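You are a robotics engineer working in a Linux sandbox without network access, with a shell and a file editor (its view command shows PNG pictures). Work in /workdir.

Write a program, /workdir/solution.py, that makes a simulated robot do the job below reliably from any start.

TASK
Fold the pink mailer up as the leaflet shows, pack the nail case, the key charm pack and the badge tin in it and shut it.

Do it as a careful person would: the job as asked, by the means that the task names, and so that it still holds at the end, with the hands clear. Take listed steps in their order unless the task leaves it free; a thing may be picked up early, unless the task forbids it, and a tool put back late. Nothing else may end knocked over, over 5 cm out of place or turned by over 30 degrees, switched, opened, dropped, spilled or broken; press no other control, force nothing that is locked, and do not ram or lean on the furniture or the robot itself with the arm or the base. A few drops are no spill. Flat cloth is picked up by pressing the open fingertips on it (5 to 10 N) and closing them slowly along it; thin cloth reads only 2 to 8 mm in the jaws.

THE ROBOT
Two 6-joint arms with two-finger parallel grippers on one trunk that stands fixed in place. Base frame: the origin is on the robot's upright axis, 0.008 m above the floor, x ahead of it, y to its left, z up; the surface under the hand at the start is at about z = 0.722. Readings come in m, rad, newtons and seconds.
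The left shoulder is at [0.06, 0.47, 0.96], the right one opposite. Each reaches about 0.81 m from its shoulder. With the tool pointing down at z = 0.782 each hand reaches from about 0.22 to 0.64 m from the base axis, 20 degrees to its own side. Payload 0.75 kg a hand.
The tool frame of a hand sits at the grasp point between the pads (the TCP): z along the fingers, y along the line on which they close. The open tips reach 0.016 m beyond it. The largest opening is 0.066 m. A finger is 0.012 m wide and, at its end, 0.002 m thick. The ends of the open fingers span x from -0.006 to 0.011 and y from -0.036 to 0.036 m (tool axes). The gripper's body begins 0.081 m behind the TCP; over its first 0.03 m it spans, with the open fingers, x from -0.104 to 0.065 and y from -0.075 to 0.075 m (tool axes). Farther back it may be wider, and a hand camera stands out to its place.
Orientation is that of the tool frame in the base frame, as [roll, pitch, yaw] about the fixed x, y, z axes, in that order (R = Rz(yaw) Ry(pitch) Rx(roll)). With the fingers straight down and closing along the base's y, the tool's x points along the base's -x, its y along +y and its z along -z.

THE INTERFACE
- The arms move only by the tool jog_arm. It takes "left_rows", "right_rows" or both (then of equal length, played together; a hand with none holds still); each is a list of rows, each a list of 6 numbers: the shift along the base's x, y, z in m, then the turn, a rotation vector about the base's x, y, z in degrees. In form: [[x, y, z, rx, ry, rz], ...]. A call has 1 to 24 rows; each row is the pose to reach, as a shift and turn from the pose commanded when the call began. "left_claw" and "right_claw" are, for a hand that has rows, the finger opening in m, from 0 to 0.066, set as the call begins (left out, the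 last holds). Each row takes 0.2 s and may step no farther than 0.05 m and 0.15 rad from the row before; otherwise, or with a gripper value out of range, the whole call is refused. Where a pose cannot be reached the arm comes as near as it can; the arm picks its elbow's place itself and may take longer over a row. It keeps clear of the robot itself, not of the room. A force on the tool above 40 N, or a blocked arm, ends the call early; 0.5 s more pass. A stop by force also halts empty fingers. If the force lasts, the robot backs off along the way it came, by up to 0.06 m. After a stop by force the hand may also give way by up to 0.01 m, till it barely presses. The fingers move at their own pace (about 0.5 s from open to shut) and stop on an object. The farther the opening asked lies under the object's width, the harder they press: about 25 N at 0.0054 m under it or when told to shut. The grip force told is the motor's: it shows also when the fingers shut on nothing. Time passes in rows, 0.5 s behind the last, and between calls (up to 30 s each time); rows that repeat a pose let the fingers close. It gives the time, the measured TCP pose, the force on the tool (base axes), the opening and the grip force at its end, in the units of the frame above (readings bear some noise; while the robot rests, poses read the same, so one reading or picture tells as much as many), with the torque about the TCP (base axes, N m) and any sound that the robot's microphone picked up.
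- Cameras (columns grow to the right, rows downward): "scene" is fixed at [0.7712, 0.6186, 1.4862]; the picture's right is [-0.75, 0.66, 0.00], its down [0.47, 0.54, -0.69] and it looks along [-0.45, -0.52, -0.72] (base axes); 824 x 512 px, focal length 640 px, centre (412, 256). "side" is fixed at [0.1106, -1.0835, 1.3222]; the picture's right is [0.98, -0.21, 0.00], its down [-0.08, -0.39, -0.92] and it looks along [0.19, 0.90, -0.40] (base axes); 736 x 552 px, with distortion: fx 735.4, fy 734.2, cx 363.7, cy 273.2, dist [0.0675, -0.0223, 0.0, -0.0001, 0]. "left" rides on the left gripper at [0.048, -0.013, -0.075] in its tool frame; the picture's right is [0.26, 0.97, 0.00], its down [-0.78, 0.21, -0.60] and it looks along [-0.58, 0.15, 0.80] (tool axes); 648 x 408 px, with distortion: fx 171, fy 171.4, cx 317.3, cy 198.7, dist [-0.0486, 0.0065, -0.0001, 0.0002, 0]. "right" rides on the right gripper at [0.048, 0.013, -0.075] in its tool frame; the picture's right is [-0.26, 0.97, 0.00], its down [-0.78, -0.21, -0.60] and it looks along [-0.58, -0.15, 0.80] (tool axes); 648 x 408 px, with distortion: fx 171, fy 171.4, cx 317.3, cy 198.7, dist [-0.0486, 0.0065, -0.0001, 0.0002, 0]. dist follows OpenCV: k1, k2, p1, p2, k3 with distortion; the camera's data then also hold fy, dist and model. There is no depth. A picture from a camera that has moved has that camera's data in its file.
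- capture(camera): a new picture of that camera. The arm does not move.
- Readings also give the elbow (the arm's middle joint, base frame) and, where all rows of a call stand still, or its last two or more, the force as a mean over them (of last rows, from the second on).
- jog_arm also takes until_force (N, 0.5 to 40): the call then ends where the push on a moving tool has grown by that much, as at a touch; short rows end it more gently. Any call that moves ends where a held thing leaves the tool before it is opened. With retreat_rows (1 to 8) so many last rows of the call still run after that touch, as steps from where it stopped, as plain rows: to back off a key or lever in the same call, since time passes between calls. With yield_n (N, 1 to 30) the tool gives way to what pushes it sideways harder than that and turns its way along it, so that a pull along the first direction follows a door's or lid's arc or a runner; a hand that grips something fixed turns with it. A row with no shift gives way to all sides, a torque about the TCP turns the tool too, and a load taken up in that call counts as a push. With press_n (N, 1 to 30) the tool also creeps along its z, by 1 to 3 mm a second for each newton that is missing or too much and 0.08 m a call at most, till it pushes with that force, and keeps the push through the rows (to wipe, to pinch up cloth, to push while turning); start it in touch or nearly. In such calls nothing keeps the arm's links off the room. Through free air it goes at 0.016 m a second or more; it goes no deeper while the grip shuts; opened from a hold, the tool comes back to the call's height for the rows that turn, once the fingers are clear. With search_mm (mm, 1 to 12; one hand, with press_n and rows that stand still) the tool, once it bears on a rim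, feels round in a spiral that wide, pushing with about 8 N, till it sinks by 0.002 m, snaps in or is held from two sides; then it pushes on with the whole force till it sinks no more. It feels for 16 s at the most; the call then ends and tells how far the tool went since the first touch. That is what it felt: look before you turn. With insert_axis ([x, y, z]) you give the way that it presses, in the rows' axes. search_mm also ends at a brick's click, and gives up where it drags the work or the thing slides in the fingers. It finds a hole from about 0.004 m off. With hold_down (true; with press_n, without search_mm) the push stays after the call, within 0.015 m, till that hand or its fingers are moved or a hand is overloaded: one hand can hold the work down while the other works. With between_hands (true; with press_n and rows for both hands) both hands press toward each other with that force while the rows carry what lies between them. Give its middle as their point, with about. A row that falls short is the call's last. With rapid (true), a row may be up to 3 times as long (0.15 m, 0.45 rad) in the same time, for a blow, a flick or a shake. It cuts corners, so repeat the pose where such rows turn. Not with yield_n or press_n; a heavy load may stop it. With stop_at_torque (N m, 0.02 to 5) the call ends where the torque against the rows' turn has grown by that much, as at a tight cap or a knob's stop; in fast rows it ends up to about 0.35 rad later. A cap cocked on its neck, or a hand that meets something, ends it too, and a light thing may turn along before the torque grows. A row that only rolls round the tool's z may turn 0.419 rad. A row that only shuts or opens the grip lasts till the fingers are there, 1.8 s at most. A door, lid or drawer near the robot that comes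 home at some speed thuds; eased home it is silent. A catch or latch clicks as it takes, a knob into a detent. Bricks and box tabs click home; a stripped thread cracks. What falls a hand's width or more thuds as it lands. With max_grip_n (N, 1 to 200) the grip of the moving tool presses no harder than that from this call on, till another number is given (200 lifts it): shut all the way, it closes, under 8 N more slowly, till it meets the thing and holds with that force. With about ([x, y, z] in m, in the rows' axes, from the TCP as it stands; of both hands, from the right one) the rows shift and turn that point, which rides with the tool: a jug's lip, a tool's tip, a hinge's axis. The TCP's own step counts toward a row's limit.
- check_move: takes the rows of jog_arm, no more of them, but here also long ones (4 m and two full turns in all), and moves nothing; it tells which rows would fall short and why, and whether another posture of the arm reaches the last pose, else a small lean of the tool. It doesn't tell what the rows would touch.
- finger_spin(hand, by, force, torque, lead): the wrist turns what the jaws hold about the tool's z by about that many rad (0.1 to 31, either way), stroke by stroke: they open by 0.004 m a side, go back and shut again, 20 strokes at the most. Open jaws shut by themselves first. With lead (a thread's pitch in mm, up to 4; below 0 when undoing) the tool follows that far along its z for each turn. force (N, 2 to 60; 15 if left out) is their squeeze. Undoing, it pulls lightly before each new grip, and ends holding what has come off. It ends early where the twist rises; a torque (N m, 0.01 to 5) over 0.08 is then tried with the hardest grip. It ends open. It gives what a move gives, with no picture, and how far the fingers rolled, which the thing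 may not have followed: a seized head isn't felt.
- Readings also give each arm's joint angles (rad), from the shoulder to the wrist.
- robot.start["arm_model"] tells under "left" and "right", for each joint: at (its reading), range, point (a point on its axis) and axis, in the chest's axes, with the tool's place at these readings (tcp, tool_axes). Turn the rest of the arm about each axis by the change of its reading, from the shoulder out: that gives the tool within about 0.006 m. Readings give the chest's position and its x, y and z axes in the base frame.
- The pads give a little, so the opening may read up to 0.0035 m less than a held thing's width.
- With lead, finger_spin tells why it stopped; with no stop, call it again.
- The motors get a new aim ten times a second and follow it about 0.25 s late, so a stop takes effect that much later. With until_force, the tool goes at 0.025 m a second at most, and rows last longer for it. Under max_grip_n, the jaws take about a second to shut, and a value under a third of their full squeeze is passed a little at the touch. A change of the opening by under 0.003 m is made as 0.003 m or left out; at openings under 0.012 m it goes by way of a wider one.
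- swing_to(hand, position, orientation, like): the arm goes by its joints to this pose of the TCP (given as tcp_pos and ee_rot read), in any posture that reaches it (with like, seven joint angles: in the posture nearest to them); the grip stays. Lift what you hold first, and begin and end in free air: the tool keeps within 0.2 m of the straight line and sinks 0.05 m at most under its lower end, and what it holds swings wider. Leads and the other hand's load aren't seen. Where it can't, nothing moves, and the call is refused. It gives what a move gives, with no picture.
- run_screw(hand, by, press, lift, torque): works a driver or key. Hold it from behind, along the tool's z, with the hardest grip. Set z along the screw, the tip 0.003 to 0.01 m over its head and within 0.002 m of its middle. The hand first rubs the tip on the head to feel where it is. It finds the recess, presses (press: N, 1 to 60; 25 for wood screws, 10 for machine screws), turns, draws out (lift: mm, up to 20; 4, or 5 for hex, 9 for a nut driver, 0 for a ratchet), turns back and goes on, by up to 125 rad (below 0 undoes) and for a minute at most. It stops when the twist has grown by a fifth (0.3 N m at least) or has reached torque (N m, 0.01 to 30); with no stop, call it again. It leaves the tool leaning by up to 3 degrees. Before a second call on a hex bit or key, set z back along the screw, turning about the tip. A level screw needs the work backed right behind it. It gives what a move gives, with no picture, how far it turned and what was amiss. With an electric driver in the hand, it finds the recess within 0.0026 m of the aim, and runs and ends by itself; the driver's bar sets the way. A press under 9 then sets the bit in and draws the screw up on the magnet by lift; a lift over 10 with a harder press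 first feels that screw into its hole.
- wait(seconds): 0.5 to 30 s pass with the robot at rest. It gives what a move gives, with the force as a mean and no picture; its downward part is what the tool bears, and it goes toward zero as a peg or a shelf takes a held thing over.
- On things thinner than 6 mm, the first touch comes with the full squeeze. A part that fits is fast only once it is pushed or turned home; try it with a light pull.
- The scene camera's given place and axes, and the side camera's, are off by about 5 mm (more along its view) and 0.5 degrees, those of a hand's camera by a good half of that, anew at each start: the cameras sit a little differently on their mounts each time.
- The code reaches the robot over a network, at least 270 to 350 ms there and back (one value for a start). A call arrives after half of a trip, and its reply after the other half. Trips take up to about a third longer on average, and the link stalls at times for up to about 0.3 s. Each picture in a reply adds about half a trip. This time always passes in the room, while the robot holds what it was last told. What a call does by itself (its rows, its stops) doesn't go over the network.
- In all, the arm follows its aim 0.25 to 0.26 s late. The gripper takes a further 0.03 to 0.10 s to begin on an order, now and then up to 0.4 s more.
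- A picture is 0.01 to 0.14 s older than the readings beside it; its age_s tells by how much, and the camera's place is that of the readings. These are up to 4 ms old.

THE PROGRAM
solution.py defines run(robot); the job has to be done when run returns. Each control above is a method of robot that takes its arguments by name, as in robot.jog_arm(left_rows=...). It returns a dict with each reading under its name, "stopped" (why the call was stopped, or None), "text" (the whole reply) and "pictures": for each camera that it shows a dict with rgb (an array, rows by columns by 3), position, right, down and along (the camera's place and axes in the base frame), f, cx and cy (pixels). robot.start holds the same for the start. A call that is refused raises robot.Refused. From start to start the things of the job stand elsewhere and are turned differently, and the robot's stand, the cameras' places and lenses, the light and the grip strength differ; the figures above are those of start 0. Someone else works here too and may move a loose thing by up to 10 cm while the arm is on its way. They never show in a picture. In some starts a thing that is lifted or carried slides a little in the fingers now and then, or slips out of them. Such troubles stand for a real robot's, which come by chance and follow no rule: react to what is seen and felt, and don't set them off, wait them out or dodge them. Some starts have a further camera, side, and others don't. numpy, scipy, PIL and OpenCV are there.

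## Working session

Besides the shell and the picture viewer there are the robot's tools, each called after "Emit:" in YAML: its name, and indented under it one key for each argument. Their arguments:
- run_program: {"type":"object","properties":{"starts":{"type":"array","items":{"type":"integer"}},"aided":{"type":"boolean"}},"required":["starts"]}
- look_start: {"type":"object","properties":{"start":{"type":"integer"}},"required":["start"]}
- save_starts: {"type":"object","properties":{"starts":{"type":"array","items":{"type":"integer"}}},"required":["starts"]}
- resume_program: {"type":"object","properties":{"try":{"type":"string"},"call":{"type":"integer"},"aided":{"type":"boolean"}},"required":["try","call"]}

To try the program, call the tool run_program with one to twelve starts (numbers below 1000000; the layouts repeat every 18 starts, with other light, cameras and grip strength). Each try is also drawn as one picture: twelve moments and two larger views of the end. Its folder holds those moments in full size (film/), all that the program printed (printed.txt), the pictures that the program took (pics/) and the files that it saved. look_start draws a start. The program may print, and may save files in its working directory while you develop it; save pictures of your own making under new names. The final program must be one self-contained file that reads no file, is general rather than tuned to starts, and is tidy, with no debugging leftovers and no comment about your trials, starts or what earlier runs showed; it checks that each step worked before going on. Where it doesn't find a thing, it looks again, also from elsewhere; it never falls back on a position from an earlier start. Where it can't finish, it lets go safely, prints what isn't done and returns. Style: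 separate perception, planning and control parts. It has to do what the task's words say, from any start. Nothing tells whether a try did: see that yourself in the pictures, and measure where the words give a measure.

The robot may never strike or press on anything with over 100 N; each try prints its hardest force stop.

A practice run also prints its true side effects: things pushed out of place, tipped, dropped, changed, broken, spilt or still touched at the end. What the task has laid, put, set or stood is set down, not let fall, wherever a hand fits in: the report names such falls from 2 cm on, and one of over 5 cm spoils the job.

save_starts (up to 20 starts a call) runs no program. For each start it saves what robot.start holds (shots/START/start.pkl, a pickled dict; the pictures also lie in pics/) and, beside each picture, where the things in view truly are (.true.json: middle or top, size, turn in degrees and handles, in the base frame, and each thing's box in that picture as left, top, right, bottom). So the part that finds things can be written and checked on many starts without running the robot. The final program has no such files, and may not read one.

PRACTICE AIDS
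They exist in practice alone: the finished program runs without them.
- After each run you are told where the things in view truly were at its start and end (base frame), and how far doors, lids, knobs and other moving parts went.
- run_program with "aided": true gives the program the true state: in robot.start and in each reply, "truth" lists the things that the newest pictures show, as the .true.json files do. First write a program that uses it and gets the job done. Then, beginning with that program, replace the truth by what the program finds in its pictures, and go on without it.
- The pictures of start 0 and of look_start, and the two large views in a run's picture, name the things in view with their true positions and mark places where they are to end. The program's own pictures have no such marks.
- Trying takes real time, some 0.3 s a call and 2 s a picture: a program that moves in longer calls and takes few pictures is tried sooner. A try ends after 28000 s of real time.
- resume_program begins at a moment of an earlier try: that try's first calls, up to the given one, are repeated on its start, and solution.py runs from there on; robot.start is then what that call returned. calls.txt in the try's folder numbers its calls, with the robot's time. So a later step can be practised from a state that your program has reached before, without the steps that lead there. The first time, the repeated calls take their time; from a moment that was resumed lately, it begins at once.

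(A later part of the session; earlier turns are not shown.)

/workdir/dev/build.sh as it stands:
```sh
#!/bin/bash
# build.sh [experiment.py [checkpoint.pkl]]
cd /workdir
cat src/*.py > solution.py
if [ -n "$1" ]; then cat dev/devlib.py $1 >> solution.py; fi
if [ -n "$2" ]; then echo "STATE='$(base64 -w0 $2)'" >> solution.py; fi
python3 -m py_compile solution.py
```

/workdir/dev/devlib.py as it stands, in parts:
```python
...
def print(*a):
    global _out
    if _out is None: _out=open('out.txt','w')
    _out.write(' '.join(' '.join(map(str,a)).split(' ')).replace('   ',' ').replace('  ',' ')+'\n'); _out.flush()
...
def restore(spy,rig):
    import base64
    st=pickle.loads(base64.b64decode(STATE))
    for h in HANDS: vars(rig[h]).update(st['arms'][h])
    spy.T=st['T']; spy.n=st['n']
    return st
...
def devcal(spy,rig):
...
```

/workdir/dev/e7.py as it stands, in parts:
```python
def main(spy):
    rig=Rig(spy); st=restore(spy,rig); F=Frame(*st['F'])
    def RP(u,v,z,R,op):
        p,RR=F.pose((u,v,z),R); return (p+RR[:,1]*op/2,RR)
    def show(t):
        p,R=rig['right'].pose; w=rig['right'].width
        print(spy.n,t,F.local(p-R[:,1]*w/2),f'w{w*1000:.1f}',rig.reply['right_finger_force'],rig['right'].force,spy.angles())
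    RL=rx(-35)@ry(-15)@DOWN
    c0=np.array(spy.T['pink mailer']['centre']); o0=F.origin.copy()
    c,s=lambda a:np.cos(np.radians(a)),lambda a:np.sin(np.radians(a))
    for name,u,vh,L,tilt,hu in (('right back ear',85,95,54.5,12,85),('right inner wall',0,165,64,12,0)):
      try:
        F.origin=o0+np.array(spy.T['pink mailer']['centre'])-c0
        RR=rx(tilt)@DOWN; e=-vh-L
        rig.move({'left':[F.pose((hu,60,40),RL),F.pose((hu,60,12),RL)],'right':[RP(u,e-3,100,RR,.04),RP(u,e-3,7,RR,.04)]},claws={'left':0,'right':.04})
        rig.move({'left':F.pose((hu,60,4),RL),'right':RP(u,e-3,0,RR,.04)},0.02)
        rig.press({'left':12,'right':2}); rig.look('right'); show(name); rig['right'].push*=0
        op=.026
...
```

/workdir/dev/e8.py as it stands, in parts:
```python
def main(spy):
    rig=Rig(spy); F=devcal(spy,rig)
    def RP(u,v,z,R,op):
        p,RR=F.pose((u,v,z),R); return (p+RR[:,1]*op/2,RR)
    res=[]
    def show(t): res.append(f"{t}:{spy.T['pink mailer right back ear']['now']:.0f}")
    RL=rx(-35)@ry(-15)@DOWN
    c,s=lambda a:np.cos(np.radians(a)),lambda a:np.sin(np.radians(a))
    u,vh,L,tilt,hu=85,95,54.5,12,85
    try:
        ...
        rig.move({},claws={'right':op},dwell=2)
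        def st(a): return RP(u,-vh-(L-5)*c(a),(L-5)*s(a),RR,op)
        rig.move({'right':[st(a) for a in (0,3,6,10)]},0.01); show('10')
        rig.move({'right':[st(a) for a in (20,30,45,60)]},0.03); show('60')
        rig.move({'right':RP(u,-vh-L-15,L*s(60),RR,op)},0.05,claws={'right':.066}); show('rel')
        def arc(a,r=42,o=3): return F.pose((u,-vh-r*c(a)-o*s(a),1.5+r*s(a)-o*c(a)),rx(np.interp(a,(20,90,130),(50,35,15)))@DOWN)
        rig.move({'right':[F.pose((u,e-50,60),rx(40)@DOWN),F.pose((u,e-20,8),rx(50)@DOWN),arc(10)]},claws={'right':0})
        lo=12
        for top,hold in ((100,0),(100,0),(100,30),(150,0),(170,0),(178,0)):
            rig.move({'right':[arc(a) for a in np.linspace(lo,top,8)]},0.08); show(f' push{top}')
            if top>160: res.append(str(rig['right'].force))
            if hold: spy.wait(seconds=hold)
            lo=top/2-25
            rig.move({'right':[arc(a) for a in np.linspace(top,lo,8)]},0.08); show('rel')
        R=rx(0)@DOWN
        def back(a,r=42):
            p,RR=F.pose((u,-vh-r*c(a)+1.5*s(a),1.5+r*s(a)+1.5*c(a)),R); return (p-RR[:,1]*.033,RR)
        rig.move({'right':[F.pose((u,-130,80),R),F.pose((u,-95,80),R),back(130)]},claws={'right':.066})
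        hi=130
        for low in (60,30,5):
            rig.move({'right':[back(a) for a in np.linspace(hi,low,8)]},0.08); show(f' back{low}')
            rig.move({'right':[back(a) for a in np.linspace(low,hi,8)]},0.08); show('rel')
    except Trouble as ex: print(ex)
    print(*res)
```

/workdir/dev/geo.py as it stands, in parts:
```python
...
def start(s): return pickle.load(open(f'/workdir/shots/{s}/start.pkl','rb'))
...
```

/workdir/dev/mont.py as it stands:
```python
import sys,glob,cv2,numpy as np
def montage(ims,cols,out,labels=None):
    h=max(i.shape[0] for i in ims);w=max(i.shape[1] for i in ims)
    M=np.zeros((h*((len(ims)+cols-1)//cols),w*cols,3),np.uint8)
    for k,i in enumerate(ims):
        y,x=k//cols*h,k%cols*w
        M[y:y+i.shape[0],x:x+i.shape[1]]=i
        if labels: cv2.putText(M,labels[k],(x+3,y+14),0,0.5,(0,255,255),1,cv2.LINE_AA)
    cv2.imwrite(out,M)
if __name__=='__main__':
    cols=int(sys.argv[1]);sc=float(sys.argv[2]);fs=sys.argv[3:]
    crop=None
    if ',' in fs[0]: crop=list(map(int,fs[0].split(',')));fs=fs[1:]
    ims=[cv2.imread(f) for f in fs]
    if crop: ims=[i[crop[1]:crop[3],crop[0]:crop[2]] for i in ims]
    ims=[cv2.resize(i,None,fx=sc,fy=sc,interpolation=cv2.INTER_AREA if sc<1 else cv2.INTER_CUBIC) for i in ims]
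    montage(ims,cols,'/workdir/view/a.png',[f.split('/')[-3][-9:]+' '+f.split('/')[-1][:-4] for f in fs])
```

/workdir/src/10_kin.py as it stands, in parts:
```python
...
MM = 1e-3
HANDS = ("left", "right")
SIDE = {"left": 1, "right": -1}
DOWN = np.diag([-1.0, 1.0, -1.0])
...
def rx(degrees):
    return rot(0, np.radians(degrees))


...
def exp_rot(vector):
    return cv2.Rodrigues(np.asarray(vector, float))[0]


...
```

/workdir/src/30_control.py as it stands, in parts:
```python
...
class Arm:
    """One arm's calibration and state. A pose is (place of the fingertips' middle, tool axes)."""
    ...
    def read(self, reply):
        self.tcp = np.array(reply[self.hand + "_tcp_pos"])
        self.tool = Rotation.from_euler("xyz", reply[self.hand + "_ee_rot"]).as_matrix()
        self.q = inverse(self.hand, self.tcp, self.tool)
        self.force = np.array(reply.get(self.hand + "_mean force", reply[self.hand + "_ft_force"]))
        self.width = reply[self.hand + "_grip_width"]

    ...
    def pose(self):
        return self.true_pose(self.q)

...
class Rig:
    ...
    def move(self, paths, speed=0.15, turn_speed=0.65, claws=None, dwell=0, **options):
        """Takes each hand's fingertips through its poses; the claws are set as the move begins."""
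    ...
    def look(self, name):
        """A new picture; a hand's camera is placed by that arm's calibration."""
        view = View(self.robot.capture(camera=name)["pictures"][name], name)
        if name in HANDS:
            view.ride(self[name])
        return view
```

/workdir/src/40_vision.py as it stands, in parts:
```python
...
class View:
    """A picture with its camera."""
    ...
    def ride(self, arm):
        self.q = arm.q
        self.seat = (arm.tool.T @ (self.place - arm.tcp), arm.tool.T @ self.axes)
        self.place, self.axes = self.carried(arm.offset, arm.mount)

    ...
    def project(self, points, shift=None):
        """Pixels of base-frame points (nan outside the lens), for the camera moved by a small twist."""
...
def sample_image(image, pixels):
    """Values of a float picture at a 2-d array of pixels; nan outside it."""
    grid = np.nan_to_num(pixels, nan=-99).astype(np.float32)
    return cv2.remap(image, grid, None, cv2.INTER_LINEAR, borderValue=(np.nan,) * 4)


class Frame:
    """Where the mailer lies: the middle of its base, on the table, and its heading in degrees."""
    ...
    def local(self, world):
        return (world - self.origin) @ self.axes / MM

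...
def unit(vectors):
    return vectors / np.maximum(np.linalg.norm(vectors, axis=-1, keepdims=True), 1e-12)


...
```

Emit:
run_program:
  starts: [4,8,23,29]
  aided: true

```text
start 4: the program ran to its end; ended at 156 s after 56 calls; force stops 0; side effects: order box back is still touched; order box right back ear is still touched; picture: runs/014_start4/film.png
truly, at the start (base frame, m): pink mailer middle [0.324, -0.076, 0.732], turned -106.0 degrees; nail case middle [0.558, -0.39, 0.739], turned 48.0 degrees; pink mailer inside top [0.328, -0.077, 0.733], turned -106.0 degrees; key charm pack middle [0.463, -0.508, 0.739], turned 174.0 degrees; badge tin middle [0.437, 0.218, 0.739], turned 78.0 degrees; pink mailer left front ear middle [0.271, 0.065, 0.732], turned to -0.0 degrees (shut 90.0, open 0.0); pink mailer front wall middle [0.237, -0.052, 0.732], turned to 0.0 degrees (shut 90.0, open 0.0); pink mailer left outer wall middle [0.359, 0.049, 0.732], turned to -0.0 degrees (shut 90.0, open 0.0); pink mailer left wall top middle [0.368, 0.083, 0.732], turned to 0.0 degrees (shut 90.0, open 0.0); pink mailer left inner wall middle [0.378, 0.116, 0.732], turned to 0.0 degrees (shut 90.0, open 0.0); pink mailer left back ear middle [0.442, 0.016, 0.732], turned to 0.0 degrees (shut 90.0, open 0.0); pink mailer back wall middle [0.411, -0.101, 0.732], turned to -0.0 degrees (shut 90.0, open 0.0); pink mailer right front ear middle [0.205, -0.169, 0.732], turned to -0.0 degrees (shut 90.0, open 0.0); pink mailer right outer wall middle [0.289, -0.201, 0.732], turned to -0.0 degrees (shut 90.0, open 0.0); pink mailer right back ear middle [0.377, -0.217, 0.732], turned to 0.0 degrees (shut 90.0, open 0.0); pink mailer right wall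 top middle [0.279, -0.235, 0.732], turned to 0.0 degrees (shut 90.0, open 0.0)
truly, at the end (base frame, m): pink mailer middle [0.325, -0.076, 0.732], turned -105.0 degrees; nail case middle [0.558, -0.39, 0.739], turned 48.0 degrees; pink mailer inside top [0.329, -0.077, 0.733], turned -105.0 degrees; key charm pack middle [0.463, -0.508, 0.739], turned 174.0 degrees; badge tin middle [0.437, 0.218, 0.739], turned 78.0 degrees; pink mailer right back ear middle [0.383, -0.211, 0.748], turned to 36.7 degrees (shut 90.0, open 0.0); pink mailer left back ear middle [0.442, 0.018, 0.732], turned to 0.0 degrees (shut 90.0, open 0.0); pink mailer back wall middle [0.413, -0.099, 0.732], turned to -0.0 degrees (shut 90.0, open 0.0); pink mailer left outer wall middle [0.358, 0.049, 0.732], turned to 0.0 degrees (shut 90.0, open 0.0); pink mailer left lid wing middle [0.527, -0.015, 0.732], turned to 0.0 degrees (shut 90.0, open 0.0); pink mailer right outer wall middle [0.293, -0.202, 0.732], turned to -0.0 degrees (shut 90.0, open 0.0); pink mailer right lid wing middle [0.472, -0.229, 0.732], turned to 0.0 degrees (shut 90.0, open 0.0); pink mailer right wall top middle [0.284, -0.236, 0.732], turned to -0.0 degrees (shut 90.0, open 0.0); pink mailer left wall top middle [0.367, 0.083, 0.732], turned to -0.0 degrees (shut 90.0, open 0.0); pink mailer lid middle [0.499, -0.122, 0.732], turned to 0.0 degrees (shut 90.0, open 0.0); pink mailer right inner wall middle [0.275, -0.269, 0.732], turned to -0.0 degrees (shut 90.0, open 0.0)
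truly, parts that move: pink mailer left front ear turns from 90 (shut) to 0 (open) degrees: -0 at the start, -0 to -0 on the way, -0 at the end; pink mailer front wall turns from 90 (shut) to 0 (open) degrees: 0 at the start, 0 to 0 on the way, 0 at the end; pink mailer left outer wall turns from 90 (shut) to 0 (open) degrees: -0 at the start, -0 to -0 on the way, 0 at the end; pink mailer left wall top turns from 90 (shut) to 0 (open) degrees: 0 at the start, 0 to 0 on the way, -0 at the end; pink mailer left inner wall turns from 90 (shut) to 0 (open) degrees: 0 at the start, 0 to 0 on the way, -0 at the end; pink mailer left back ear turns from 90 (shut) to 0 (open) degrees: 0 at the start, 0 to 0 on the way, 0 at the end; pink mailer back wall turns from 90 (shut) to 0 (open) degrees: -0 at the start, -0 to -0 on the way, -0 at the end; pink mailer right front ear turns from 90 (shut) to 0 (open) degrees: -0 at the start, -0 to -0 on the way, -0 at the end

start 8: the program ran to its end; ended at 160 s after 58 calls; force stops 0; side effects: order box back is still touched; picture: runs/014_start8/film.png
truly, at the start (base frame, m): pink mailer middle [0.322, 0.01, 0.737], turned -88.0 degrees; nail case middle [0.356, -0.318, 0.744], turned 114.0 degrees; pink mailer inside top [0.326, 0.01, 0.739], turned -88.0 degrees; key charm pack middle [0.466, -0.349, 0.745], turned 92.0 degrees; badge tin middle [0.431, 0.263, 0.745], turned 9.0 degrees; pink mailer right inner wall middle [0.33, -0.189, 0.737], turned to 0.0 degrees (shut 90.0, open 0.0); pink mailer right wall top middle [0.328, -0.155, 0.737], turned to 0.0 degrees (shut 90.0, open 0.0); pink mailer right outer wall middle [0.327, -0.12, 0.737], turned to -0.0 degrees (shut 90.0, open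 0.0); pink mailer front wall middle [0.232, 0.006, 0.737], turned to -0.0 degrees (shut 90.0, open 0.0); pink mailer right front ear middle [0.238, -0.115, 0.737], turned to -0.0 degrees (shut 90.0, open 0.0); pink mailer left front ear middle [0.228, 0.127, 0.737], turned to -0.0 degrees (shut 90.0, open 0.0); pink mailer left outer wall middle [0.316, 0.14, 0.737], turned to -0.0 degrees (shut 90.0, open 0.0); pink mailer right back ear middle [0.416, -0.108, 0.737], turned to 0.0 degrees (shut 90.0, open 0.0); pink mailer left wall top middle [0.315, 0.175, 0.737], turned to 0.0 degrees (shut 90.0, open 0.0); pink mailer back wall middle [0.412, 0.014, 0.737], turned to -0.0 degrees (shut 90.0, open 0.0); pink mailer left back ear middle [0.406, 0.135, 0.737], turned to 0.0 degrees (shut 90.0, open 0.0)
truly, at the end (base frame, m): pink mailer middle [0.322, 0.011, 0.737], turned -88.0 degrees; nail case middle [0.356, -0.318, 0.744], turned 114.0 degrees; pink mailer inside top [0.326, 0.011, 0.739], turned -88.0 degrees; key charm pack middle [0.466, -0.349, 0.745], turned 92.0 degrees; badge tin middle [0.431, 0.263, 0.745], turned 9.0 degrees; pink mailer left back ear middle [0.406, 0.135, 0.737], turned to 0.0 degrees (shut 90.0, open 0.0); pink mailer right back ear middle [0.416, -0.107, 0.737], turned to 0.0 degrees (shut 90.0, open 0.0); pink mailer back wall middle [0.412, 0.014, 0.737], turned to -0.0 degrees (shut 90.0, open 0.0); pink mailer left outer wall middle [0.316, 0.141, 0.737], turned to 0.0 degrees (shut 90.0, open 0.0); pink mailer left lid wing middle [0.497, 0.128, 0.737], turned to 0.0 degrees (shut 90.0, open 0.0); pink mailer right lid wing middle [0.506, -0.092, 0.737], turned to 0.0 degrees (shut 90.0, open 0.0); pink mailer right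 outer wall middle [0.327, -0.119, 0.737], turned to -0.0 degrees (shut 90.0, open 0.0); pink mailer left wall top middle [0.315, 0.175, 0.737], turned to -0.0 degrees (shut 90.0, open 0.0); pink mailer right wall top middle [0.328, -0.154, 0.737], turned to 0.0 degrees (shut 90.0, open 0.0); pink mailer lid middle [0.501, 0.018, 0.737], turned to 0.0 degrees (shut 90.0, open 0.0); pink mailer right inner wall middle [0.33, -0.188, 0.737], turned to 0.0 degrees (shut 90.0, open 0.0)
truly, parts that move: pink mailer right inner wall turns from 90 (shut) to 0 (open) degrees: 0 at the start, 0 to 0 on the way, 0 at the end; pink mailer right wall top turns from 90 (shut) to 0 (open) degrees: 0 at the start, 0 to 0 on the way, 0 at the end; pink mailer right outer wall turns from 90 (shut) to 0 (open) degrees: -0 at the start, -0 to -0 on the way, -0 at the end; pink mailer front wall turns from 90 (shut) to 0 (open) degrees: -0 at the start, -0 to -0 on the way, -0 at the end; pink mailer right front ear turns from 90 (shut) to 0 (open) degrees: -0 at the start, -0 to -0 on the way, -0 at the end; pink mailer left front ear turns from 90 (shut) to 0 (open) degrees: -0 at the start, -0 to -0 on the way, -0 at the end; pink mailer left outer wall turns from 90 (shut) to 0 (open) degrees: -0 at the start, -0 to -0 on the way, 0 at the end; pink mailer right back ear turns from 90 (shut) to 0 (open) degrees: 0 at the start, 0 to 0 on the way, 0 at the end

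start 23: the program ran to its end; ended at 161 s after 56 calls; force stops 0; side effects: order box back is still touched; picture: runs/014_start23/film.png
truly, at the start (base frame, m): pink mailer middle [0.304, -0.131, 0.733], turned -89.0 degrees; nail case middle [0.506, -0.362, 0.74], turned -59.0 degrees; pink mailer inside top [0.308, -0.13, 0.734], turned -89.0 degrees; key charm pack middle [0.491, -0.496, 0.74], turned -3.0 degrees; badge tin middle [0.348, 0.3, 0.74], turned 143.0 degrees; pink mailer right inner wall middle [0.309, -0.33, 0.733], turned to 0.0 degrees (shut 90.0, open 0.0); pink mailer right wall top middle [0.308, -0.295, 0.733], turned to 0.0 degrees (shut 90.0, open 0.0); pink mailer right back ear middle [0.396, -0.249, 0.733], turned to 0.0 degrees (shut 90.0, open 0.0); pink mailer right outer wall middle [0.307, -0.26, 0.733], turned to -0.0 degrees (shut 90.0, open 0.0); pink mailer right lid wing middle [0.487, -0.236, 0.733], turned to 0.0 degrees (shut 90.0, open 0.0); pink mailer left wall top middle [0.3, 0.034, 0.733], turned to 0.0 degrees (shut 90.0, open 0.0); pink mailer left outer wall middle [0.301, -0.001, 0.733], turned to -0.0 degrees (shut 90.0, open 0.0); pink mailer left inner wall middle [0.299, 0.069, 0.733], turned to 0.0 degrees (shut 90.0, open 0.0); pink mailer left front ear middle [0.212, -0.012, 0.733], turned to -0.0 degrees (shut 90.0, open 0.0); pink mailer right front ear middle [0.218, -0.254, 0.733], turned to -0.0 degrees (shut 90.0, open 0.0); pink mailer left back ear middle [0.39, -0.007, 0.733], turned to 0.0 degrees (shut 90.0, open 0.0)
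truly, at the end (base frame, m): pink mailer middle [0.305, -0.13, 0.733], turned -88.0 degrees; nail case middle [0.506, -0.362, 0.74], turned -59.0 degrees; pink mailer inside top [0.309, -0.13, 0.734], turned -88.0 degrees; key charm pack middle [0.491, -0.496, 0.74], turned -3.0 degrees; badge tin middle [0.348, 0.3, 0.74], turned 143.0 degrees; pink mailer left back ear middle [0.39, -0.006, 0.733], turned to 0.0 degrees (shut 90.0, open 0.0); pink mailer right back ear middle [0.398, -0.248, 0.734], turned to 2.6 degrees (shut 90.0, open 0.0); pink mailer back wall middle [0.396, -0.127, 0.733], turned to -0.0 degrees (shut 90.0, open 0.0); pink mailer left outer wall middle [0.3, 0.0, 0.733], turned to 0.0 degrees (shut 90.0, open 0.0); pink mailer left lid wing middle [0.481, -0.013, 0.733], turned to 0.0 degrees (shut 90.0, open 0.0); pink mailer right lid wing middle [0.489, -0.234, 0.733], turned to 0.0 degrees (shut 90.0, open 0.0); pink mailer right outer wall middle [0.31, -0.26, 0.733], turned to -0.0 degrees (shut 90.0, open 0.0); pink mailer right wall top middle [0.311, -0.295, 0.733], turned to -0.0 degrees (shut 90.0, open 0.0); pink mailer left wall top middle [0.299, 0.035, 0.733], turned to -0.0 degrees (shut 90.0, open 0.0); pink mailer lid middle [0.484, -0.124, 0.733], turned to 0.0 degrees (shut 90.0, open 0.0); pink mailer right inner wall middle [0.312, -0.329, 0.733], turned to -0.0 degrees (shut 90.0, open 0.0)
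truly, parts that move: pink mailer right inner wall turns from 90 (shut) to 0 (open) degrees: 0 at the start, 0 to 0 on the way, -0 at the end; pink mailer right wall top turns from 90 (shut) to 0 (open) degrees: 0 at the start, 0 to 0 on the way, -0 at the end; pink mailer right back ear turns from 90 (shut) to 0 (open) degrees: 0 at the start, 0 to 6.9 on the way, 2.6 at the end; pink mailer right outer wall turns from 90 (shut) to 0 (open) degrees: -0 at the start, -0 to -0 on the way, -0 at the end; pink mailer right lid wing turns from 90 (shut) to 0 (open) degrees: 0 at the start, 0 to 0 on the way, 0 at the end; pink mailer left wall top turns from 90 (shut) to 0 (open) degrees: 0 at the start, 0 to 0 on the way, -0 at the end; pink mailer left outer wall turns from 90 (shut) to 0 (open) degrees: -0 at the start, -0 to -0 on the way, 0 at the end; pink mailer left inner wall turns from 90 (shut) to 0 (open) degrees: 0 at the start, 0 to 0 on the way, -0 at the end

start 29: the program ran to its end; ended at 161 s after 58 calls; force stops 0; side effects: order box back is still touched; order box right back ear is still touched; picture: runs/014_start29/film.png
truly, at the start (base frame, m): pink mailer middle [0.329, -0.038, 0.729], turned -92.0 degrees; nail case middle [0.423, -0.422, 0.736], turned -85.0 degrees; pink mailer inside top [0.333, -0.038, 0.731], turned -92.0 degrees; key charm pack middle [0.515, -0.44, 0.737], turned -65.0 degrees; badge tin middle [0.293, 0.294, 0.737], turned 176.0 degrees; pink mailer left front ear middle [0.245, 0.087, 0.729], turned to -0.0 degrees (shut 90.0, open 0.0); pink mailer left outer wall middle [0.334, 0.092, 0.729], turned to -0.0 degrees (shut 90.0, open 0.0); pink mailer front wall middle [0.239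, -0.034, 0.729], turned to 0.0 degrees (shut 90.0, open 0.0); pink mailer left wall top middle [0.335, 0.127, 0.729], turned to 0.0 degrees (shut 90.0, open 0.0); pink mailer right inner wall middle [0.323, -0.237, 0.729], turned to 0.0 degrees (shut 90.0, open 0.0); pink mailer right wall top middle [0.324, -0.202, 0.729], turned to 0.0 degrees (shut 90.0, open 0.0); pink mailer left inner wall middle [0.336, 0.161, 0.729], turned to 0.0 degrees (shut 90.0, open 0.0); pink mailer left back ear middle [0.423, 0.08, 0.729], turned to 0.0 degrees (shut 90.0, open 0.0); pink mailer right back ear middle [0.414, -0.162, 0.729], turned to 0.0 degrees (shut 90.0, open 0.0); pink mailer right outer wall middle [0.325, -0.167, 0.729], turned to -0.0 degrees (shut 90.0, open 0.0); pink mailer back wall middle [0.42, -0.041, 0.729], turned to -0.0 degrees (shut 90.0, open 0.0)
truly, at the end (base frame, m): pink mailer middle [0.33, -0.037, 0.729], turned -91.0 degrees; nail case middle [0.423, -0.422, 0.736], turned -85.0 degrees; pink mailer inside top [0.334, -0.037, 0.731], turned -91.0 degrees; key charm pack middle [0.515, -0.44, 0.737], turned -65.0 degrees; badge tin middle [0.293, 0.294, 0.737], turned 176.0 degrees; pink mailer right back ear middle [0.417, -0.154, 0.746], turned to 38.7 degrees (shut 90.0, open 0.0); pink mailer left back ear middle [0.421, 0.083, 0.729], turned to 0.0 degrees (shut 90.0, open 0.0); pink mailer back wall middle [0.42, -0.039, 0.729], turned to -0.0 degrees (shut 90.0, open 0.0); pink mailer left outer wall middle [0.332, 0.093, 0.729], turned to 0.0 degrees (shut 90.0, open 0.0); pink mailer left lid wing middle [0.512, 0.07, 0.729], turned to 0.0 degrees (shut 90.0, open 0.0); pink mailer right lid wing middle [0.508, -0.151, 0.729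], turned to 0.0 degrees (shut 90.0, open 0.0); pink mailer right outer wall middle [0.327, -0.167, 0.729], turned to -0.0 degrees (shut 90.0, open 0.0); pink mailer right wall top middle [0.327, -0.202, 0.729], turned to -0.0 degrees (shut 90.0, open 0.0); pink mailer left wall top middle [0.333, 0.128, 0.729], turned to -0.0 degrees (shut 90.0, open 0.0); pink mailer lid middle [0.509, -0.04, 0.729], turned to 0.0 degrees (shut 90.0, open 0.0); pink mailer right inner wall middle [0.326, -0.236, 0.729], turned to -0.0 degrees (shut 90.0, open 0.0)
truly, parts that move: pink mailer left front ear turns from 90 (shut) to 0 (open) degrees: -0 at the start, -0 to -0 on the way, -0 at the end; pink mailer left outer wall turns from 90 (shut) to 0 (open) degrees: -0 at the start, -0 to -0 on the way, 0 at the end; pink mailer front wall turns from 90 (shut) to 0 (open) degrees: 0 at the start, 0 to 0 on the way, 0 at the end; pink mailer left wall top turns from 90 (shut) to 0 (open) degrees: 0 at the start, 0 to 0 on the way, -0 at the end; pink mailer right inner wall turns from 90 (shut) to 0 (open) degrees: 0 at the start, 0 to 0 on the way, -0 at the end; pink mailer right wall top turns from 90 (shut) to 0 (open) degrees: 0 at the start, 0 to 0 on the way, -0 at the end; pink mailer left inner wall turns from 90 (shut) to 0 (open) degrees: 0 at the start, 0 to 0 on the way, -0 at the end; pink mailer left back ear turns from 90 (shut) to 0 (open) degrees: 0 at the start, 0 to 0 on the way, 0 at the end
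```

```bash
/workdir/dev/o 600
```

```text
== runs/014_start23
the left hand cannot reach [ 0.4 -0.1 0.9]
cal [1.4 1.5 2.5 0.7 1.4 1.1 1.4 1.1 1.7 1.2 1.2]
CHECKPOINT cal call 27
10:7 60:2 rel:2 push100:2 rel:2 push100:2 rel:2 push100:2 rel:3 push150:3 rel:3 push170:3 [-9.9 -8.4 5.8] rel:3 push178:3 [-10.3 -8. 5.9] rel:3 back60:3 rel:3 back30:3 rel:3 back5:3 rel:3
== runs/014_start29
cal [2.5 1.8 1.2 1.6 0.9 2. 2.1 1.4 0.7 2.7 0.9 1.9]
CHECKPOINT cal call 29
10:6 60:57 rel:25 push100:95 rel:48 push100:95 rel:50 push100:95 rel:55 push150:143 rel:74 push170:163 [-12. -11.8 5.5] rel:86 push178:171 [-8.1 -9.6 5.6] rel:93 back60:60 rel:73 back30:31 rel:61 back5:8 rel:39
== runs/014_start4
the left hand cannot reach [ 0.4 -0. 0.9]
cal [1.5 1.8 1.8 1.6 2.9 1.5 2.5 1.5 1.9 1.4 2.3]
CHECKPOINT cal call 27
10:5 60:59 rel:26 push100:95 rel:48 push100:96 rel:50 push100:96 rel:56 push150:145 rel:75 push170:163 [-8.6 -7.6 6.4] rel:86 push178:171 [-6.9 -7.2 6.8] rel:93 back60:57 rel:73 back30:31 rel:61 back5:7 rel:37
== runs/014_start8
cal [2.2 1.6 1.4 2.5 1.8 1.7 1.6 1.5 1.1 2.4 1.9 1.1]
CHECKPOINT cal call 29
10:0 60:0 rel:0 push100:0 rel:0 push100:0 rel:0 push100:0 rel:0 push150:0 rel:0 push170:0 [-11.3 -13.5 5.7] rel:0 push178:0 [-12. -14.4 4.5] rel:0 back60:0 rel:0 back30:0 rel:0 back5:0 rel:0
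```

```bash
cd /workdir && cat > dev/lg.py <<'EOF'
import sys,pickle,glob,numpy as np
exec(''.join(open(f).read() for f in sorted(glob.glob('/workdir/src/*.py'))))
np.set_printoptions(precision=1,suppress=True,linewidth=170)
d=sys.argv[1];a,b=int(sys.argv[2]),int(sys.argv[3]);h=sys.argv[4] if len(sys.argv)>4 else 'right'
log=pickle.load(open(d+'/log.pkl','rb'));st=pickle.load(open(sys.argv[5] if len(sys.argv)>5 else d+'/ck_cal.pkl','rb'));F=Frame(*st['F'])
for i in range(a,b):
    k,kw,r=log[i]
    if k=='capture': continue
    arm=Arm(h,r);arm.offset=st['arms'][h]['offset'];p,R=arm.pose
    print(i,F.local(p-R[:,1]*arm.width/2*(-SIDE[h])),round(arm.width*1000,1),r[h+'_finger_force'],arm.force)
print(np.degrees(arm.offset),st['arms'][h]['mount']*1000)
EOF
for s in 8 23 29 4; do n=$(grep -o 'call [0-9]*' runs/014_start$s/out.txt | cut -c6-); python3 dev/lg.py runs/014_start$s $((n+1)) $((n+8)); done; python3 dev/mont.py 4 3 250,120,370,220 runs/014_start8/c033_right.png runs/014_start23/c031_right.png runs/014_start29/c033_right.png runs/014_start4/c031_right.png
```

```text
30 [  85.  -152.9    8.6] 40.2 0.1 [3.5 2.6 4.8]
31 [  84.9 -151.8    1.6] 40.2 0.0 [3.  2.6 5.4]
32 [  84.2 -152.2    0.1] 40.2 0.1 [2.5 3.1 4.2]
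34 [  82.9 -148.    -0.6] 26.1 0.1 [-1.  -1.1  3.2]
35 [  84.9 -144.7    7.7] 26.1 0.1 [-1.7 -2.5 -9.2]
36 [  86.1 -120.3   43.1] 26.1 0.1 [-12.4 -13.    1.9]
[-1.5 -0.5  0.4  2.5  3.4  0.8] [ 2.7  3.6 -9.   0.1 -1.2 -0.4]
28 [  86.3 -150.2    7.4] 39.9 0.0 [1.2 0.1 4.9]
29 [  84.9 -150.4    0.2] 39.9 0.2 [-6.2 -2.9  8.5]
30 [  85.2 -150.5    0.2] 39.7 0.1 [0.3 0.7 7.3]
32 [  86.2 -148.1    0.7] 26.5 1.8 [ 2.  -1.9  4.3]
33 [  87.9 -147.4    7.2] 26.5 2.5 [  6.7  -1.5 -10.5]
34 [  85.6 -120.2   41.8] 25.8 0.0 [ -2.3  -1.6 -10.6]
[ 0.7 -0.1 -0.  -1.7 -0.3 -0.2] [ 2.4 -1.6 -0.2 -4.   1.   0.3]
30 [  84.7 -151.4    8.1] 40.0 0.0 [4.  2.2 5.3]
31 [  82.5 -153.5   -0.3] 40.0 0.1 [-9.7 -6.9  6.2]
32 [  83.5 -152.8   -0.3] 40.0 0.1 [-0.3  0.1  5.3]
34 [  83.9 -148.1    0.1] 26.5 1.0 [-1.1 -1.4  4.3]
35 [  84.9 -147.8    5.5] 26.5 1.3 [-3.5 -4.9 -9.2]
36 [  86.9 -123.3   46.2] 26.7 1.7 [-6.5 -8.4 -2. ]
[ 1.1  0.  -0.2 -4.1  0.5 -3.4] [-0.8  4.2  3.8  2.7 -7.6 -1. ]
28 [  84.4 -152.4    8.8] 39.9 0.0 [2.6 0.4 5.5]
29 [  81.8 -153.3    0.1] 40.3 0.6 [-9.7 -6.4 10. ]
30 [  82.1 -153.    -0. ] 39.9 0.0 [-0.   1.2 11.6]
32 [  83.2 -148.8    0.3] 26.6 2.0 [-0.6 -1.6  5.6]
33 [  85.  -148.2    4.5] 27.4 3.8 [  2.8  -2.8 -10.8]
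34 [  86.9 -121.7   47.1] 26.6 2.3 [-5.9 -7.2 -0.9]
[-0.2 -0.3  0.4  2.2 -1.8 -3.4] [ 0.7  1.2  1.7  1.5  3.5 -0.5]
```

View /workdir/view/a.png

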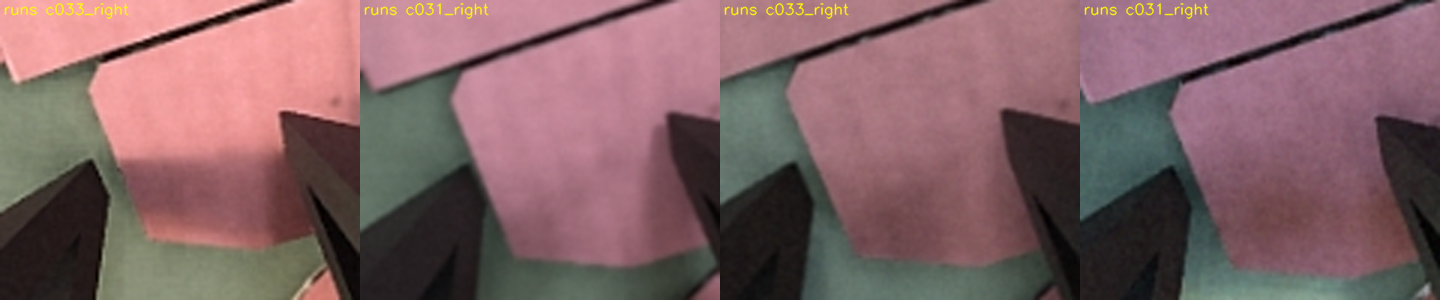

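```bash
cd /workdir
ls runs/006_start1 runs/005_start11 runs/004_start6 | head -60 | tr '\n' ' '; cat dev/e3.py | head -30
```

```text
runs/004_start6: calls.txt film film.png log.pkl pics printed.txt solution.py  runs/005_start11: calls.txt film film.png fits.pkl log.pkl out.txt pics printed.txt solution.py  runs/006_start1: calls.txt film film.png log.pkl out.txt pics printed.txt solution.py def run(robot):
    g=Rig(robot); F=Frame(robot.start)
    rng=np.random.default_rng(int(F.c[0]*1000))
    try:
        for h,o,sg in (('left','right',1),('right','left',-1)):
            g.move(**{o:(np.array([0.33,-sg*0.42,1.0]),DOWN)})
            for i in range(24):
                while True:
                    R=Rx(rng.uniform(-50,15)*sg)@Ry(rng.uniform(-15,25))@Rz(rng.uniform(-100,30)*sg)@DOWN
                    if i<3: R=DOWN
                    p=F(rng.uniform(30,140),rng.uniform(-60,160)*sg,rng.uniform(60,150))[0]
                    if reach(h,p,R): break
                g.move(**{h:(p,R)},hold=2,**{h[0]+'c':[0.066,0.0][i%2]})
                g.cap(h)
            p=F(60,sg*60,60)[0]
            g.move(**{h:(p,DOWN)},hold=2,**{h[0]+'c':0})
            for ax in (2,0,1):
                for k,d in enumerate([-1]*7+[1]*14+[-1]*14):
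                    p=p+np.eye(3)[ax]*0.0015*d
                    g.move(**{h:(p,DOWN)})
                    if k%7==6: g.cap(h)
            g.move(**{h:(np.array([0.33,sg*0.2,1.0]),DOWN)})
    finally: g.save()
```

```bash
cd /workdir && python3 - <<'EOF'
s=open('dev/e8.py').read()
s=s.replace("F=devcal(spy,rig)","""st=restore(spy,rig); F=Frame(*st['F'])
    cam=rig.look('scene'); P=np.array([0.42,-0.25,1.02]); d=unit(P-cam.place)
    z=unit(np.cross(d,[0,0,1])); z*=np.sign(z[1]); print(cam.place,d,z)
    for k,R in enumerate((np.c_[d,np.cross(z,d),z],np.c_[np.cross(d,z),d,z],np.c_[np.cross(-d,z),-d,z])):
        try:
            rig.move({'right':(P,R)},claws={'right':(.066,.066,0)[k]},dwell=2); v=rig.look('scene'); pickle.dump((vars(v),rig['right'].pose),open(f'hand{k}.pkl','wb'))
        except Trouble as e: print(e)
    rig.move({'right':F.pose((60,0,60))})
    for w in (0,.02,.04,.066): rig.move({},claws={'right':w},dwell=3); rig.look('right')""")
s=s.replace("((100,0),(100,0),(100,30),(150,0),(170,0),(178,0))","((100,0),(100,10),(100,20),(100,60),(100,120),(100,240))").replace("if hold: spy.wait(seconds=hold)","for _ in range((hold+29)//30): spy.wait(seconds=min(hold,30))")
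i=s.index("        R=rx(0)@DOWN");j=s.index("    except Trouble as ex")
s=s[:i]+"        for _ in range(2): spy.wait(seconds=30); show('later')\n"+s[j:]
open('dev/e9.py','w').write(s)
EOF
dev/build.sh dev/e9.py runs/014_start29/ck_cal.pkl
```

```text
(no output)
```

Emit:
resume_program:
  try: "014_start29"
  call: 29
  aided: true

```text
start 29: the program ran to its end; ended at 648 s after 49 calls; force stops 0; side effects: order box back is still touched; order box right back ear is still touched; picture: runs/015_start29/film.png
truly, at the start (base frame, m): pink mailer middle [0.329, -0.038, 0.729], turned -92.0 degrees; nail case middle [0.423, -0.422, 0.736], turned -85.0 degrees; pink mailer inside top [0.333, -0.038, 0.731], turned -92.0 degrees; key charm pack middle [0.515, -0.44, 0.737], turned -65.0 degrees; badge tin middle [0.293, 0.294, 0.737], turned 176.0 degrees; pink mailer left front ear middle [0.245, 0.087, 0.729], turned to -0.0 degrees (shut 90.0, open 0.0); pink mailer left outer wall middle [0.334, 0.092, 0.729], turned to -0.0 degrees (shut 90.0, open 0.0); pink mailer front wall middle [0.239, -0.034, 0.729], turned to 0.0 degrees (shut 90.0, open 0.0); pink mailer left wall top middle [0.335, 0.127, 0.729], turned to 0.0 degrees (shut 90.0, open 0.0); pink mailer right inner wall middle [0.323, -0.237, 0.729], turned to 0.0 degrees (shut 90.0, open 0.0); pink mailer right wall top middle [0.324, -0.202, 0.729], turned to 0.0 degrees (shut 90.0, open 0.0); pink mailer left inner wall middle [0.336, 0.161, 0.729], turned to 0.0 degrees (shut 90.0, open 0.0); pink mailer left back ear middle [0.423, 0.08, 0.729], turned to 0.0 degrees (shut 90.0, open 0.0); pink mailer right back ear middle [0.414, -0.162, 0.729], turned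 to 0.0 degrees (shut 90.0, open 0.0); pink mailer right outer wall middle [0.325, -0.167, 0.729], turned to -0.0 degrees (shut 90.0, open 0.0); pink mailer back wall middle [0.42, -0.041, 0.729], turned to -0.0 degrees (shut 90.0, open 0.0)
truly, at the end (base frame, m): pink mailer middle [0.331, -0.034, 0.729], turned -91.0 degrees; nail case middle [0.423, -0.422, 0.736], turned -85.0 degrees; pink mailer inside top [0.335, -0.034, 0.731], turned -91.0 degrees; key charm pack middle [0.515, -0.44, 0.737], turned -65.0 degrees; badge tin middle [0.293, 0.294, 0.737], turned 176.0 degrees; pink mailer right back ear middle [0.419, -0.155, 0.737], turned to 17.1 degrees (shut 90.0, open 0.0); pink mailer left back ear middle [0.422, 0.086, 0.729], turned to 0.1 degrees (shut 90.0, open 0.0); pink mailer back wall middle [0.422, -0.035, 0.729], turned to -0.0 degrees (shut 90.0, open 0.0); pink mailer right wall top middle [0.329, -0.199, 0.729], turned to -0.0 degrees (shut 90.0, open 0.0); pink mailer right outer wall middle [0.329, -0.164, 0.729], turned to -0.0 degrees (shut 90.0, open 0.0); pink mailer left outer wall middle [0.333, 0.096, 0.729], turned to 0.0 degrees (shut 90.0, open 0.0); pink mailer left lid wing middle [0.513, 0.074, 0.729], turned to 0.1 degrees (shut 90.0, open 0.0); pink mailer right inner wall middle [0.329, -0.233, 0.729], turned to 0.0 degrees (shut 90.0, open 0.0); pink mailer right lid wing middle [0.51, -0.147, 0.729], turned to 0.1 degrees (shut 90.0, open 0.0); pink mailer left wall top middle [0.333, 0.131, 0.729], turned to -0.0 degrees (shut 90.0, open 0.0); pink mailer lid middle [0.511, -0.037, 0.729], turned to 0.0 degrees (shut 90.0, open 0.0)
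truly, parts that move: pink mailer left front ear turns from 90 (shut) to 0 (open) degrees: -0 at the start, -0 to -0 on the way, -0 at the end; pink mailer left outer wall turns from 90 (shut) to 0 (open) degrees: -0 at the start, -0 to -0 on the way, 0 at the end; pink mailer front wall turns from 90 (shut) to 0 (open) degrees: 0 at the start, 0 to 0 on the way, 0 at the end; pink mailer left wall top turns from 90 (shut) to 0 (open) degrees: 0 at the start, 0 to 0 on the way, -0 at the end; pink mailer right inner wall turns from 90 (shut) to 0 (open) degrees: 0 at the start, 0 to 0 on the way, 0 at the end; pink mailer right wall top turns from 90 (shut) to 0 (open) degrees: 0 at the start, 0 to 0 on the way, -0 at the end; pink mailer left inner wall turns from 90 (shut) to 0 (open) degrees: 0 at the start, 0 to 0 on the way, 0 at the end; pink mailer left back ear turns from 90 (shut) to 0 (open) degrees: 0 at the start, 0 to 0.1 on the way, 0.1 at the end
```

```bash
/workdir/dev/o 600
```

```text
== runs/015_start29
[ 0.1 -0.7 1.5] [ 0.4 0.7 -0.6] [-0.9 0.5 -0. ]
the right hand cannot reach [ 0.4 -0.2 1. ]
the right hand cannot reach [ 0.4 -0.2 1. ]
the right hand cannot reach [ 0.4 -0.2 1. ]
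10:6 60:9 rel:9 push100:93 rel:20 push100:93 rel:19 push100:93 rel:19 push100:94 rel:18 push100:94 rel:19 push100:92 rel:19 later:17 later:17
```

```bash
cd /workdir; ls runs/015_start29/*.png; python3 dev/mont.py 2 3 215,130,425,250 runs/015_start29/c0{33,35,37,39}_right.png; python3 dev/lg.py runs/015_start29 11 19 right runs/014_start29/ck_cal.pkl
```

```text
runs/015_start29/c030_scene.png
runs/015_start29/c033_right.png
runs/015_start29/c035_right.png
runs/015_start29/c037_right.png
runs/015_start29/c039_right.png
runs/015_start29/c043_right.png
runs/015_start29/film.png
11 [  86.6 -153.     9.3] 40.0 0.0 [3.4 3.4 5.9]
12 [  84.4 -154.6   -0.4] 40.0 0.0 [-8.6 -5.4  6.8]
13 [  84.8 -154.5   -0.6] 39.8 0.1 [-0.6 -1.2  9.1]
15 [  84.4 -149.2   -0.4] 26.2 0.9 [-0.7 -2.9  6.1]
16 [  84.8 -148.5    5.4] 26.7 1.6 [-2.4 -4.8 -9.9]
17 [  85.7 -120.5   42.6] 25.7 0.1 [-2.3 -2.7 -9. ]
18 [  84.7 -184.1   42.1] 65.8 0.1 [13.6  9.8 -7. ]
[ 1.1  0.  -0.2 -4.1  0.5 -3.4] [-0.8  4.2  3.8  2.7 -7.6 -1. ]
```

View /workdir/view/a.png

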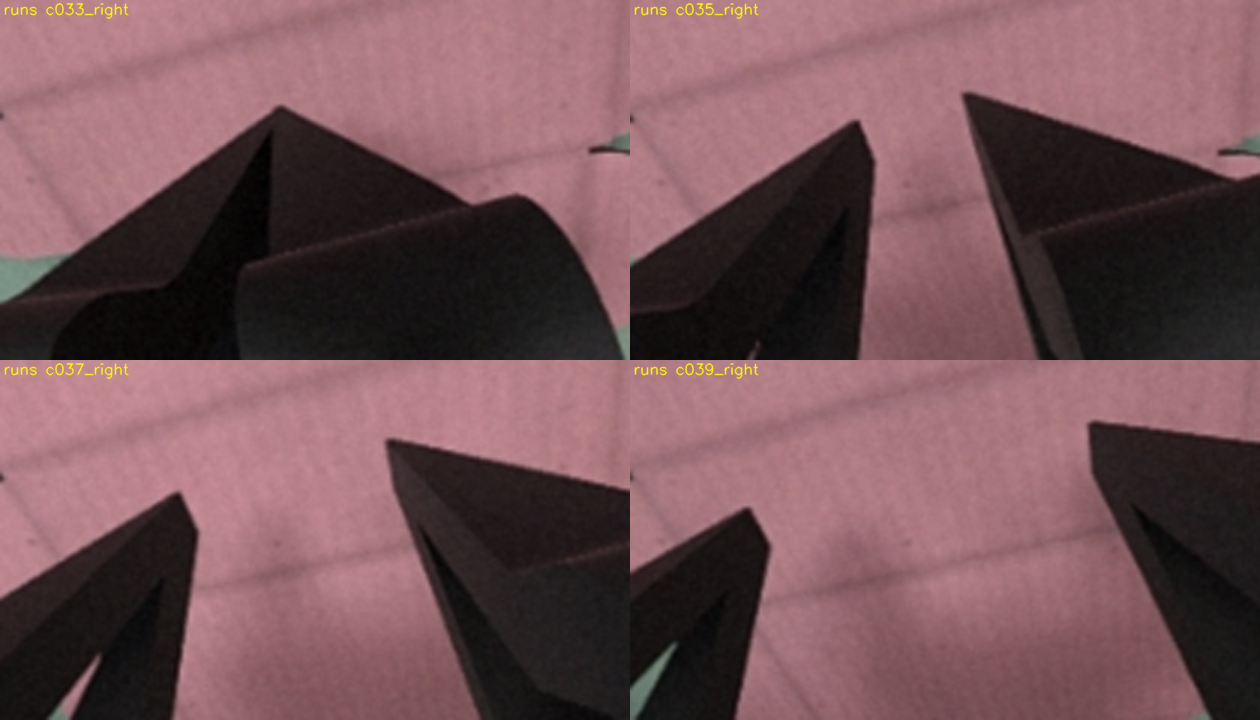

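```bash
cd /workdir && cat > dev/pre.py <<'EOF'
import sys,pickle,glob,json,time,numpy as np
exec(''.join(open(f).read() for f in sorted(glob.glob('/workdir/src/*.py'))))
np.set_printoptions(precision=1,suppress=True,linewidth=170)
sys.path.insert(0,'/workdir/dev')
from mont import montage
def logviews(d,names=HANDS):
    log=pickle.load(open(d+'/log.pkl','rb'));last=log[0][2]
    for i,(k,kw,r) in enumerate(log):
        if k!='capture': last=r;continue
        h=kw['camera']
        if h in names:
            v=View(r['pictures'][h],h);v.n=i;v.truth=r.get('truth')
            if h in HANDS: a=Arm(h,last);v.ride(a);v.width=a.width
            yield v
EOF
cat > dev/tipfit.py <<'EOF'
exec(open('/workdir/dev/pre.py').read())
sets=[]
for s in range(18):
    st=pickle.load(open(f'shots/{s}/start.pkl','rb'))
    for h in HANDS:
        v=View(st['pictures'][h],h);a=Arm(h,st);v.ride(a);v.width=a.width;sets.append([v])
print(sets[0][0].seat[0]*1000,sets[2][0].seat[0]*1000,sets[5][0].seat[0]*1000,[round(s[0].focal[0]) for s in sets[::4]])
sets.append([v for v in logviews('runs/015_start29')][1:4])
for d in glob.glob('runs/014*'):
    vs=list(logviews(d)); print(d)
    for h in HANDS: sets.append([[v for v in vs if v.name==h][0]])
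def outline(g,w,segs=(0,1,2)):
    xb,xc,t,ax,ay,dx,dy=g;P=[];T=[]
    for s in (1,-1):
        A=np.array([xb+ax,t+ay,-4]);B=np.array([xb,t,16]);B2=np.array([xb,0,16]);C=np.array([xc,0,16]);D=np.array([xc+dx,dy,-4])
        for k,(a,b) in enumerate(((A,B),(B2,C),(C,D))):
            if k not in segs: continue
            for f in np.linspace(.12,.88,7):
                P.append(((a+(b-a)*f)+[0,w*500,0])*[1,s,1]);T.append(unit(b-a)*[1,s,1]*s)
    return np.array(P)*MM,np.array(T)
def px(v,P,m):
    v.place,v.axes=v.seat[0]+m[:3],exp_rot(m[3:])@v.seat[1];return v.project(P)
def meas(v,g,m,reach):
    P,T=outline(g,v.width,(0,1,2) if v.width>.035 else (0,));p=px(v,P,m);al=unit(px(v,P+T*1e-4,m)-p);ac=np.c_[-al[:,1],al[:,0]]
    st=np.arange(-reach-2,reach+2.01,.25);im=cv2.GaussianBlur(v.rgb.astype(np.float32).mean(2),(0,0),.6)
    c=sample_image(im,p[:,None]+ac[:,None]*st[:,None]);d=c[:,8:]-c[:,:-8];k=d[:,1:-1].argmax(1)+1;i=np.arange(len(k))
    o=st[k+4]+.125*(d[i,k-1]-d[i,k+1])/np.minimum(d[i,k-1]-2*d[i,k]+d[i,k+1],-1e-6)
    return p+ac*np.clip(o,-reach,reach)[:,None],ac,d[i,k]>12
def res(v,g,m,me):
    P,_=outline(g,v.width,(0,1,2) if v.width>.035 else (0,));return ((px(v,P,m)-me[0])*me[1]).sum(1)*me[2]
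g=np.array([9.3,-2.7,1.5,7,9,-7,1.5]);M=np.zeros((len(sets),6));sp=np.r_[[.003]*3,[.005]*3]
for it in range(4):
    ME=[];ok=[]
    for j,S in enumerate(sets):
        for reach in ((16,10,6,3,2) if it==0 else (3,2)):
            me=[meas(v,g,M[j],reach) for v in S]
            M[j]=least_squares(lambda m:np.r_[np.concatenate([res(v,g,m,e) for v,e in zip(S,me)]),m/sp*.3],M[j],loss='soft_l1',f_scale=reach/6,x_scale=sp).x
        r=np.concatenate([np.where(e[2],res(v,g,M[j],e),9) for v,e in zip(S,me)]);ME.append(me);ok.append(np.mean(abs(r)<(1 if it<2 else .4)))
    J=[j for j in range(len(sets)) if ok[j]>.75]
    def f(x):
        m=x[7:].reshape(-1,6)*sp
        r=np.concatenate([res(v,x[:7],m[n],e) for n,j in enumerate(J) for v,e in zip(sets[j],ME[j])])/.4
        return np.r_[r/(1+r*r)**.25,x[7:]]
    x=least_squares(f,np.r_[g,(M[J]/sp).ravel()],method='lm',max_nfev=1500).x;g=x[:7];M[J]=x[7:].reshape(-1,6)*sp
    print(len(J),np.round(g,2).tolist(),np.mean(ok))
print(M[J].mean(0)*1000,M[J].std(0)*1000);print(M[-9:]*1000,ok[-9:])
for h in HANDS: print(h,M[[j for j in J if sets[j][0].name==h]].mean(0)*1000)
EOF
time python3 dev/tipfit.py
```

```text
[ 49.  -14.5 -75.6] [ 48.4 -14.3 -75.1] [ 48.6  12.4 -75.1] [171, 171, 171, 171, 171, 171, 171, 171, 171]
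runs/014_start8
runs/014_start23
runs/014_start29
runs/014_start4
1 [9.03, 0.2, 2.08, 4.0, 8.56, -11.94, 2.54] 0.6357520786092216
45 [8.08, -1.45, 2.82, 4.38, 7.63, -6.56, 1.92] 0.90551776266062
45 [8.09, -1.41, 2.78, 4.42, 7.47, -6.89, 1.83] 0.9520030234315947
45 [8.09, -1.41, 2.77, 4.42, 7.45, -6.91, 1.84] 0.9817838246409674
[ 0.   1.   0.  -0.3 -0.  -0.1] [2.2 1.8 3.3 1.7 0.9 2.7]
[[-0.4  3.1  3.3 -1.4 -1.8 -0.5]
 [ 0.2  1.8  1.   3.3 -0.  -5.9]
 [ 3.6  3.2 -7.1 -0.9  1.1 -0.5]
 [ 1.  -1.2 -2.9 -0.6 -1.   1.7]
 [ 2.5 -1.2  0.5 -1.7  0.1  3.6]
 [-3.5  0.9  3.9  0.6  0.2 -1.4]
 [-0.5  3.3  3.4 -1.5 -1.2  0.4]
 [-2.2  3.5  4.8 -0.9  0.  -0.3]
 [ 1.5  0.9  2.1  0.5  1.9 -2.6]] [np.float64(0.9897959183673469), np.float64(0.9285714285714286), np.float64(1.0), np.float64(0.9523809523809523), np.float64(0.9761904761904762), np.float64(1.0), np.float64(1.0), np.float64(0.9761904761904762), np.float64(1.0)]
left [-0.2  1.6  0.1 -0.4 -0.  -0.5]
right [ 0.2  0.5  0.  -0.3 -0.   0.3]
real	3m0.020s
user	2m56.688s
sys	0m0.257s
```

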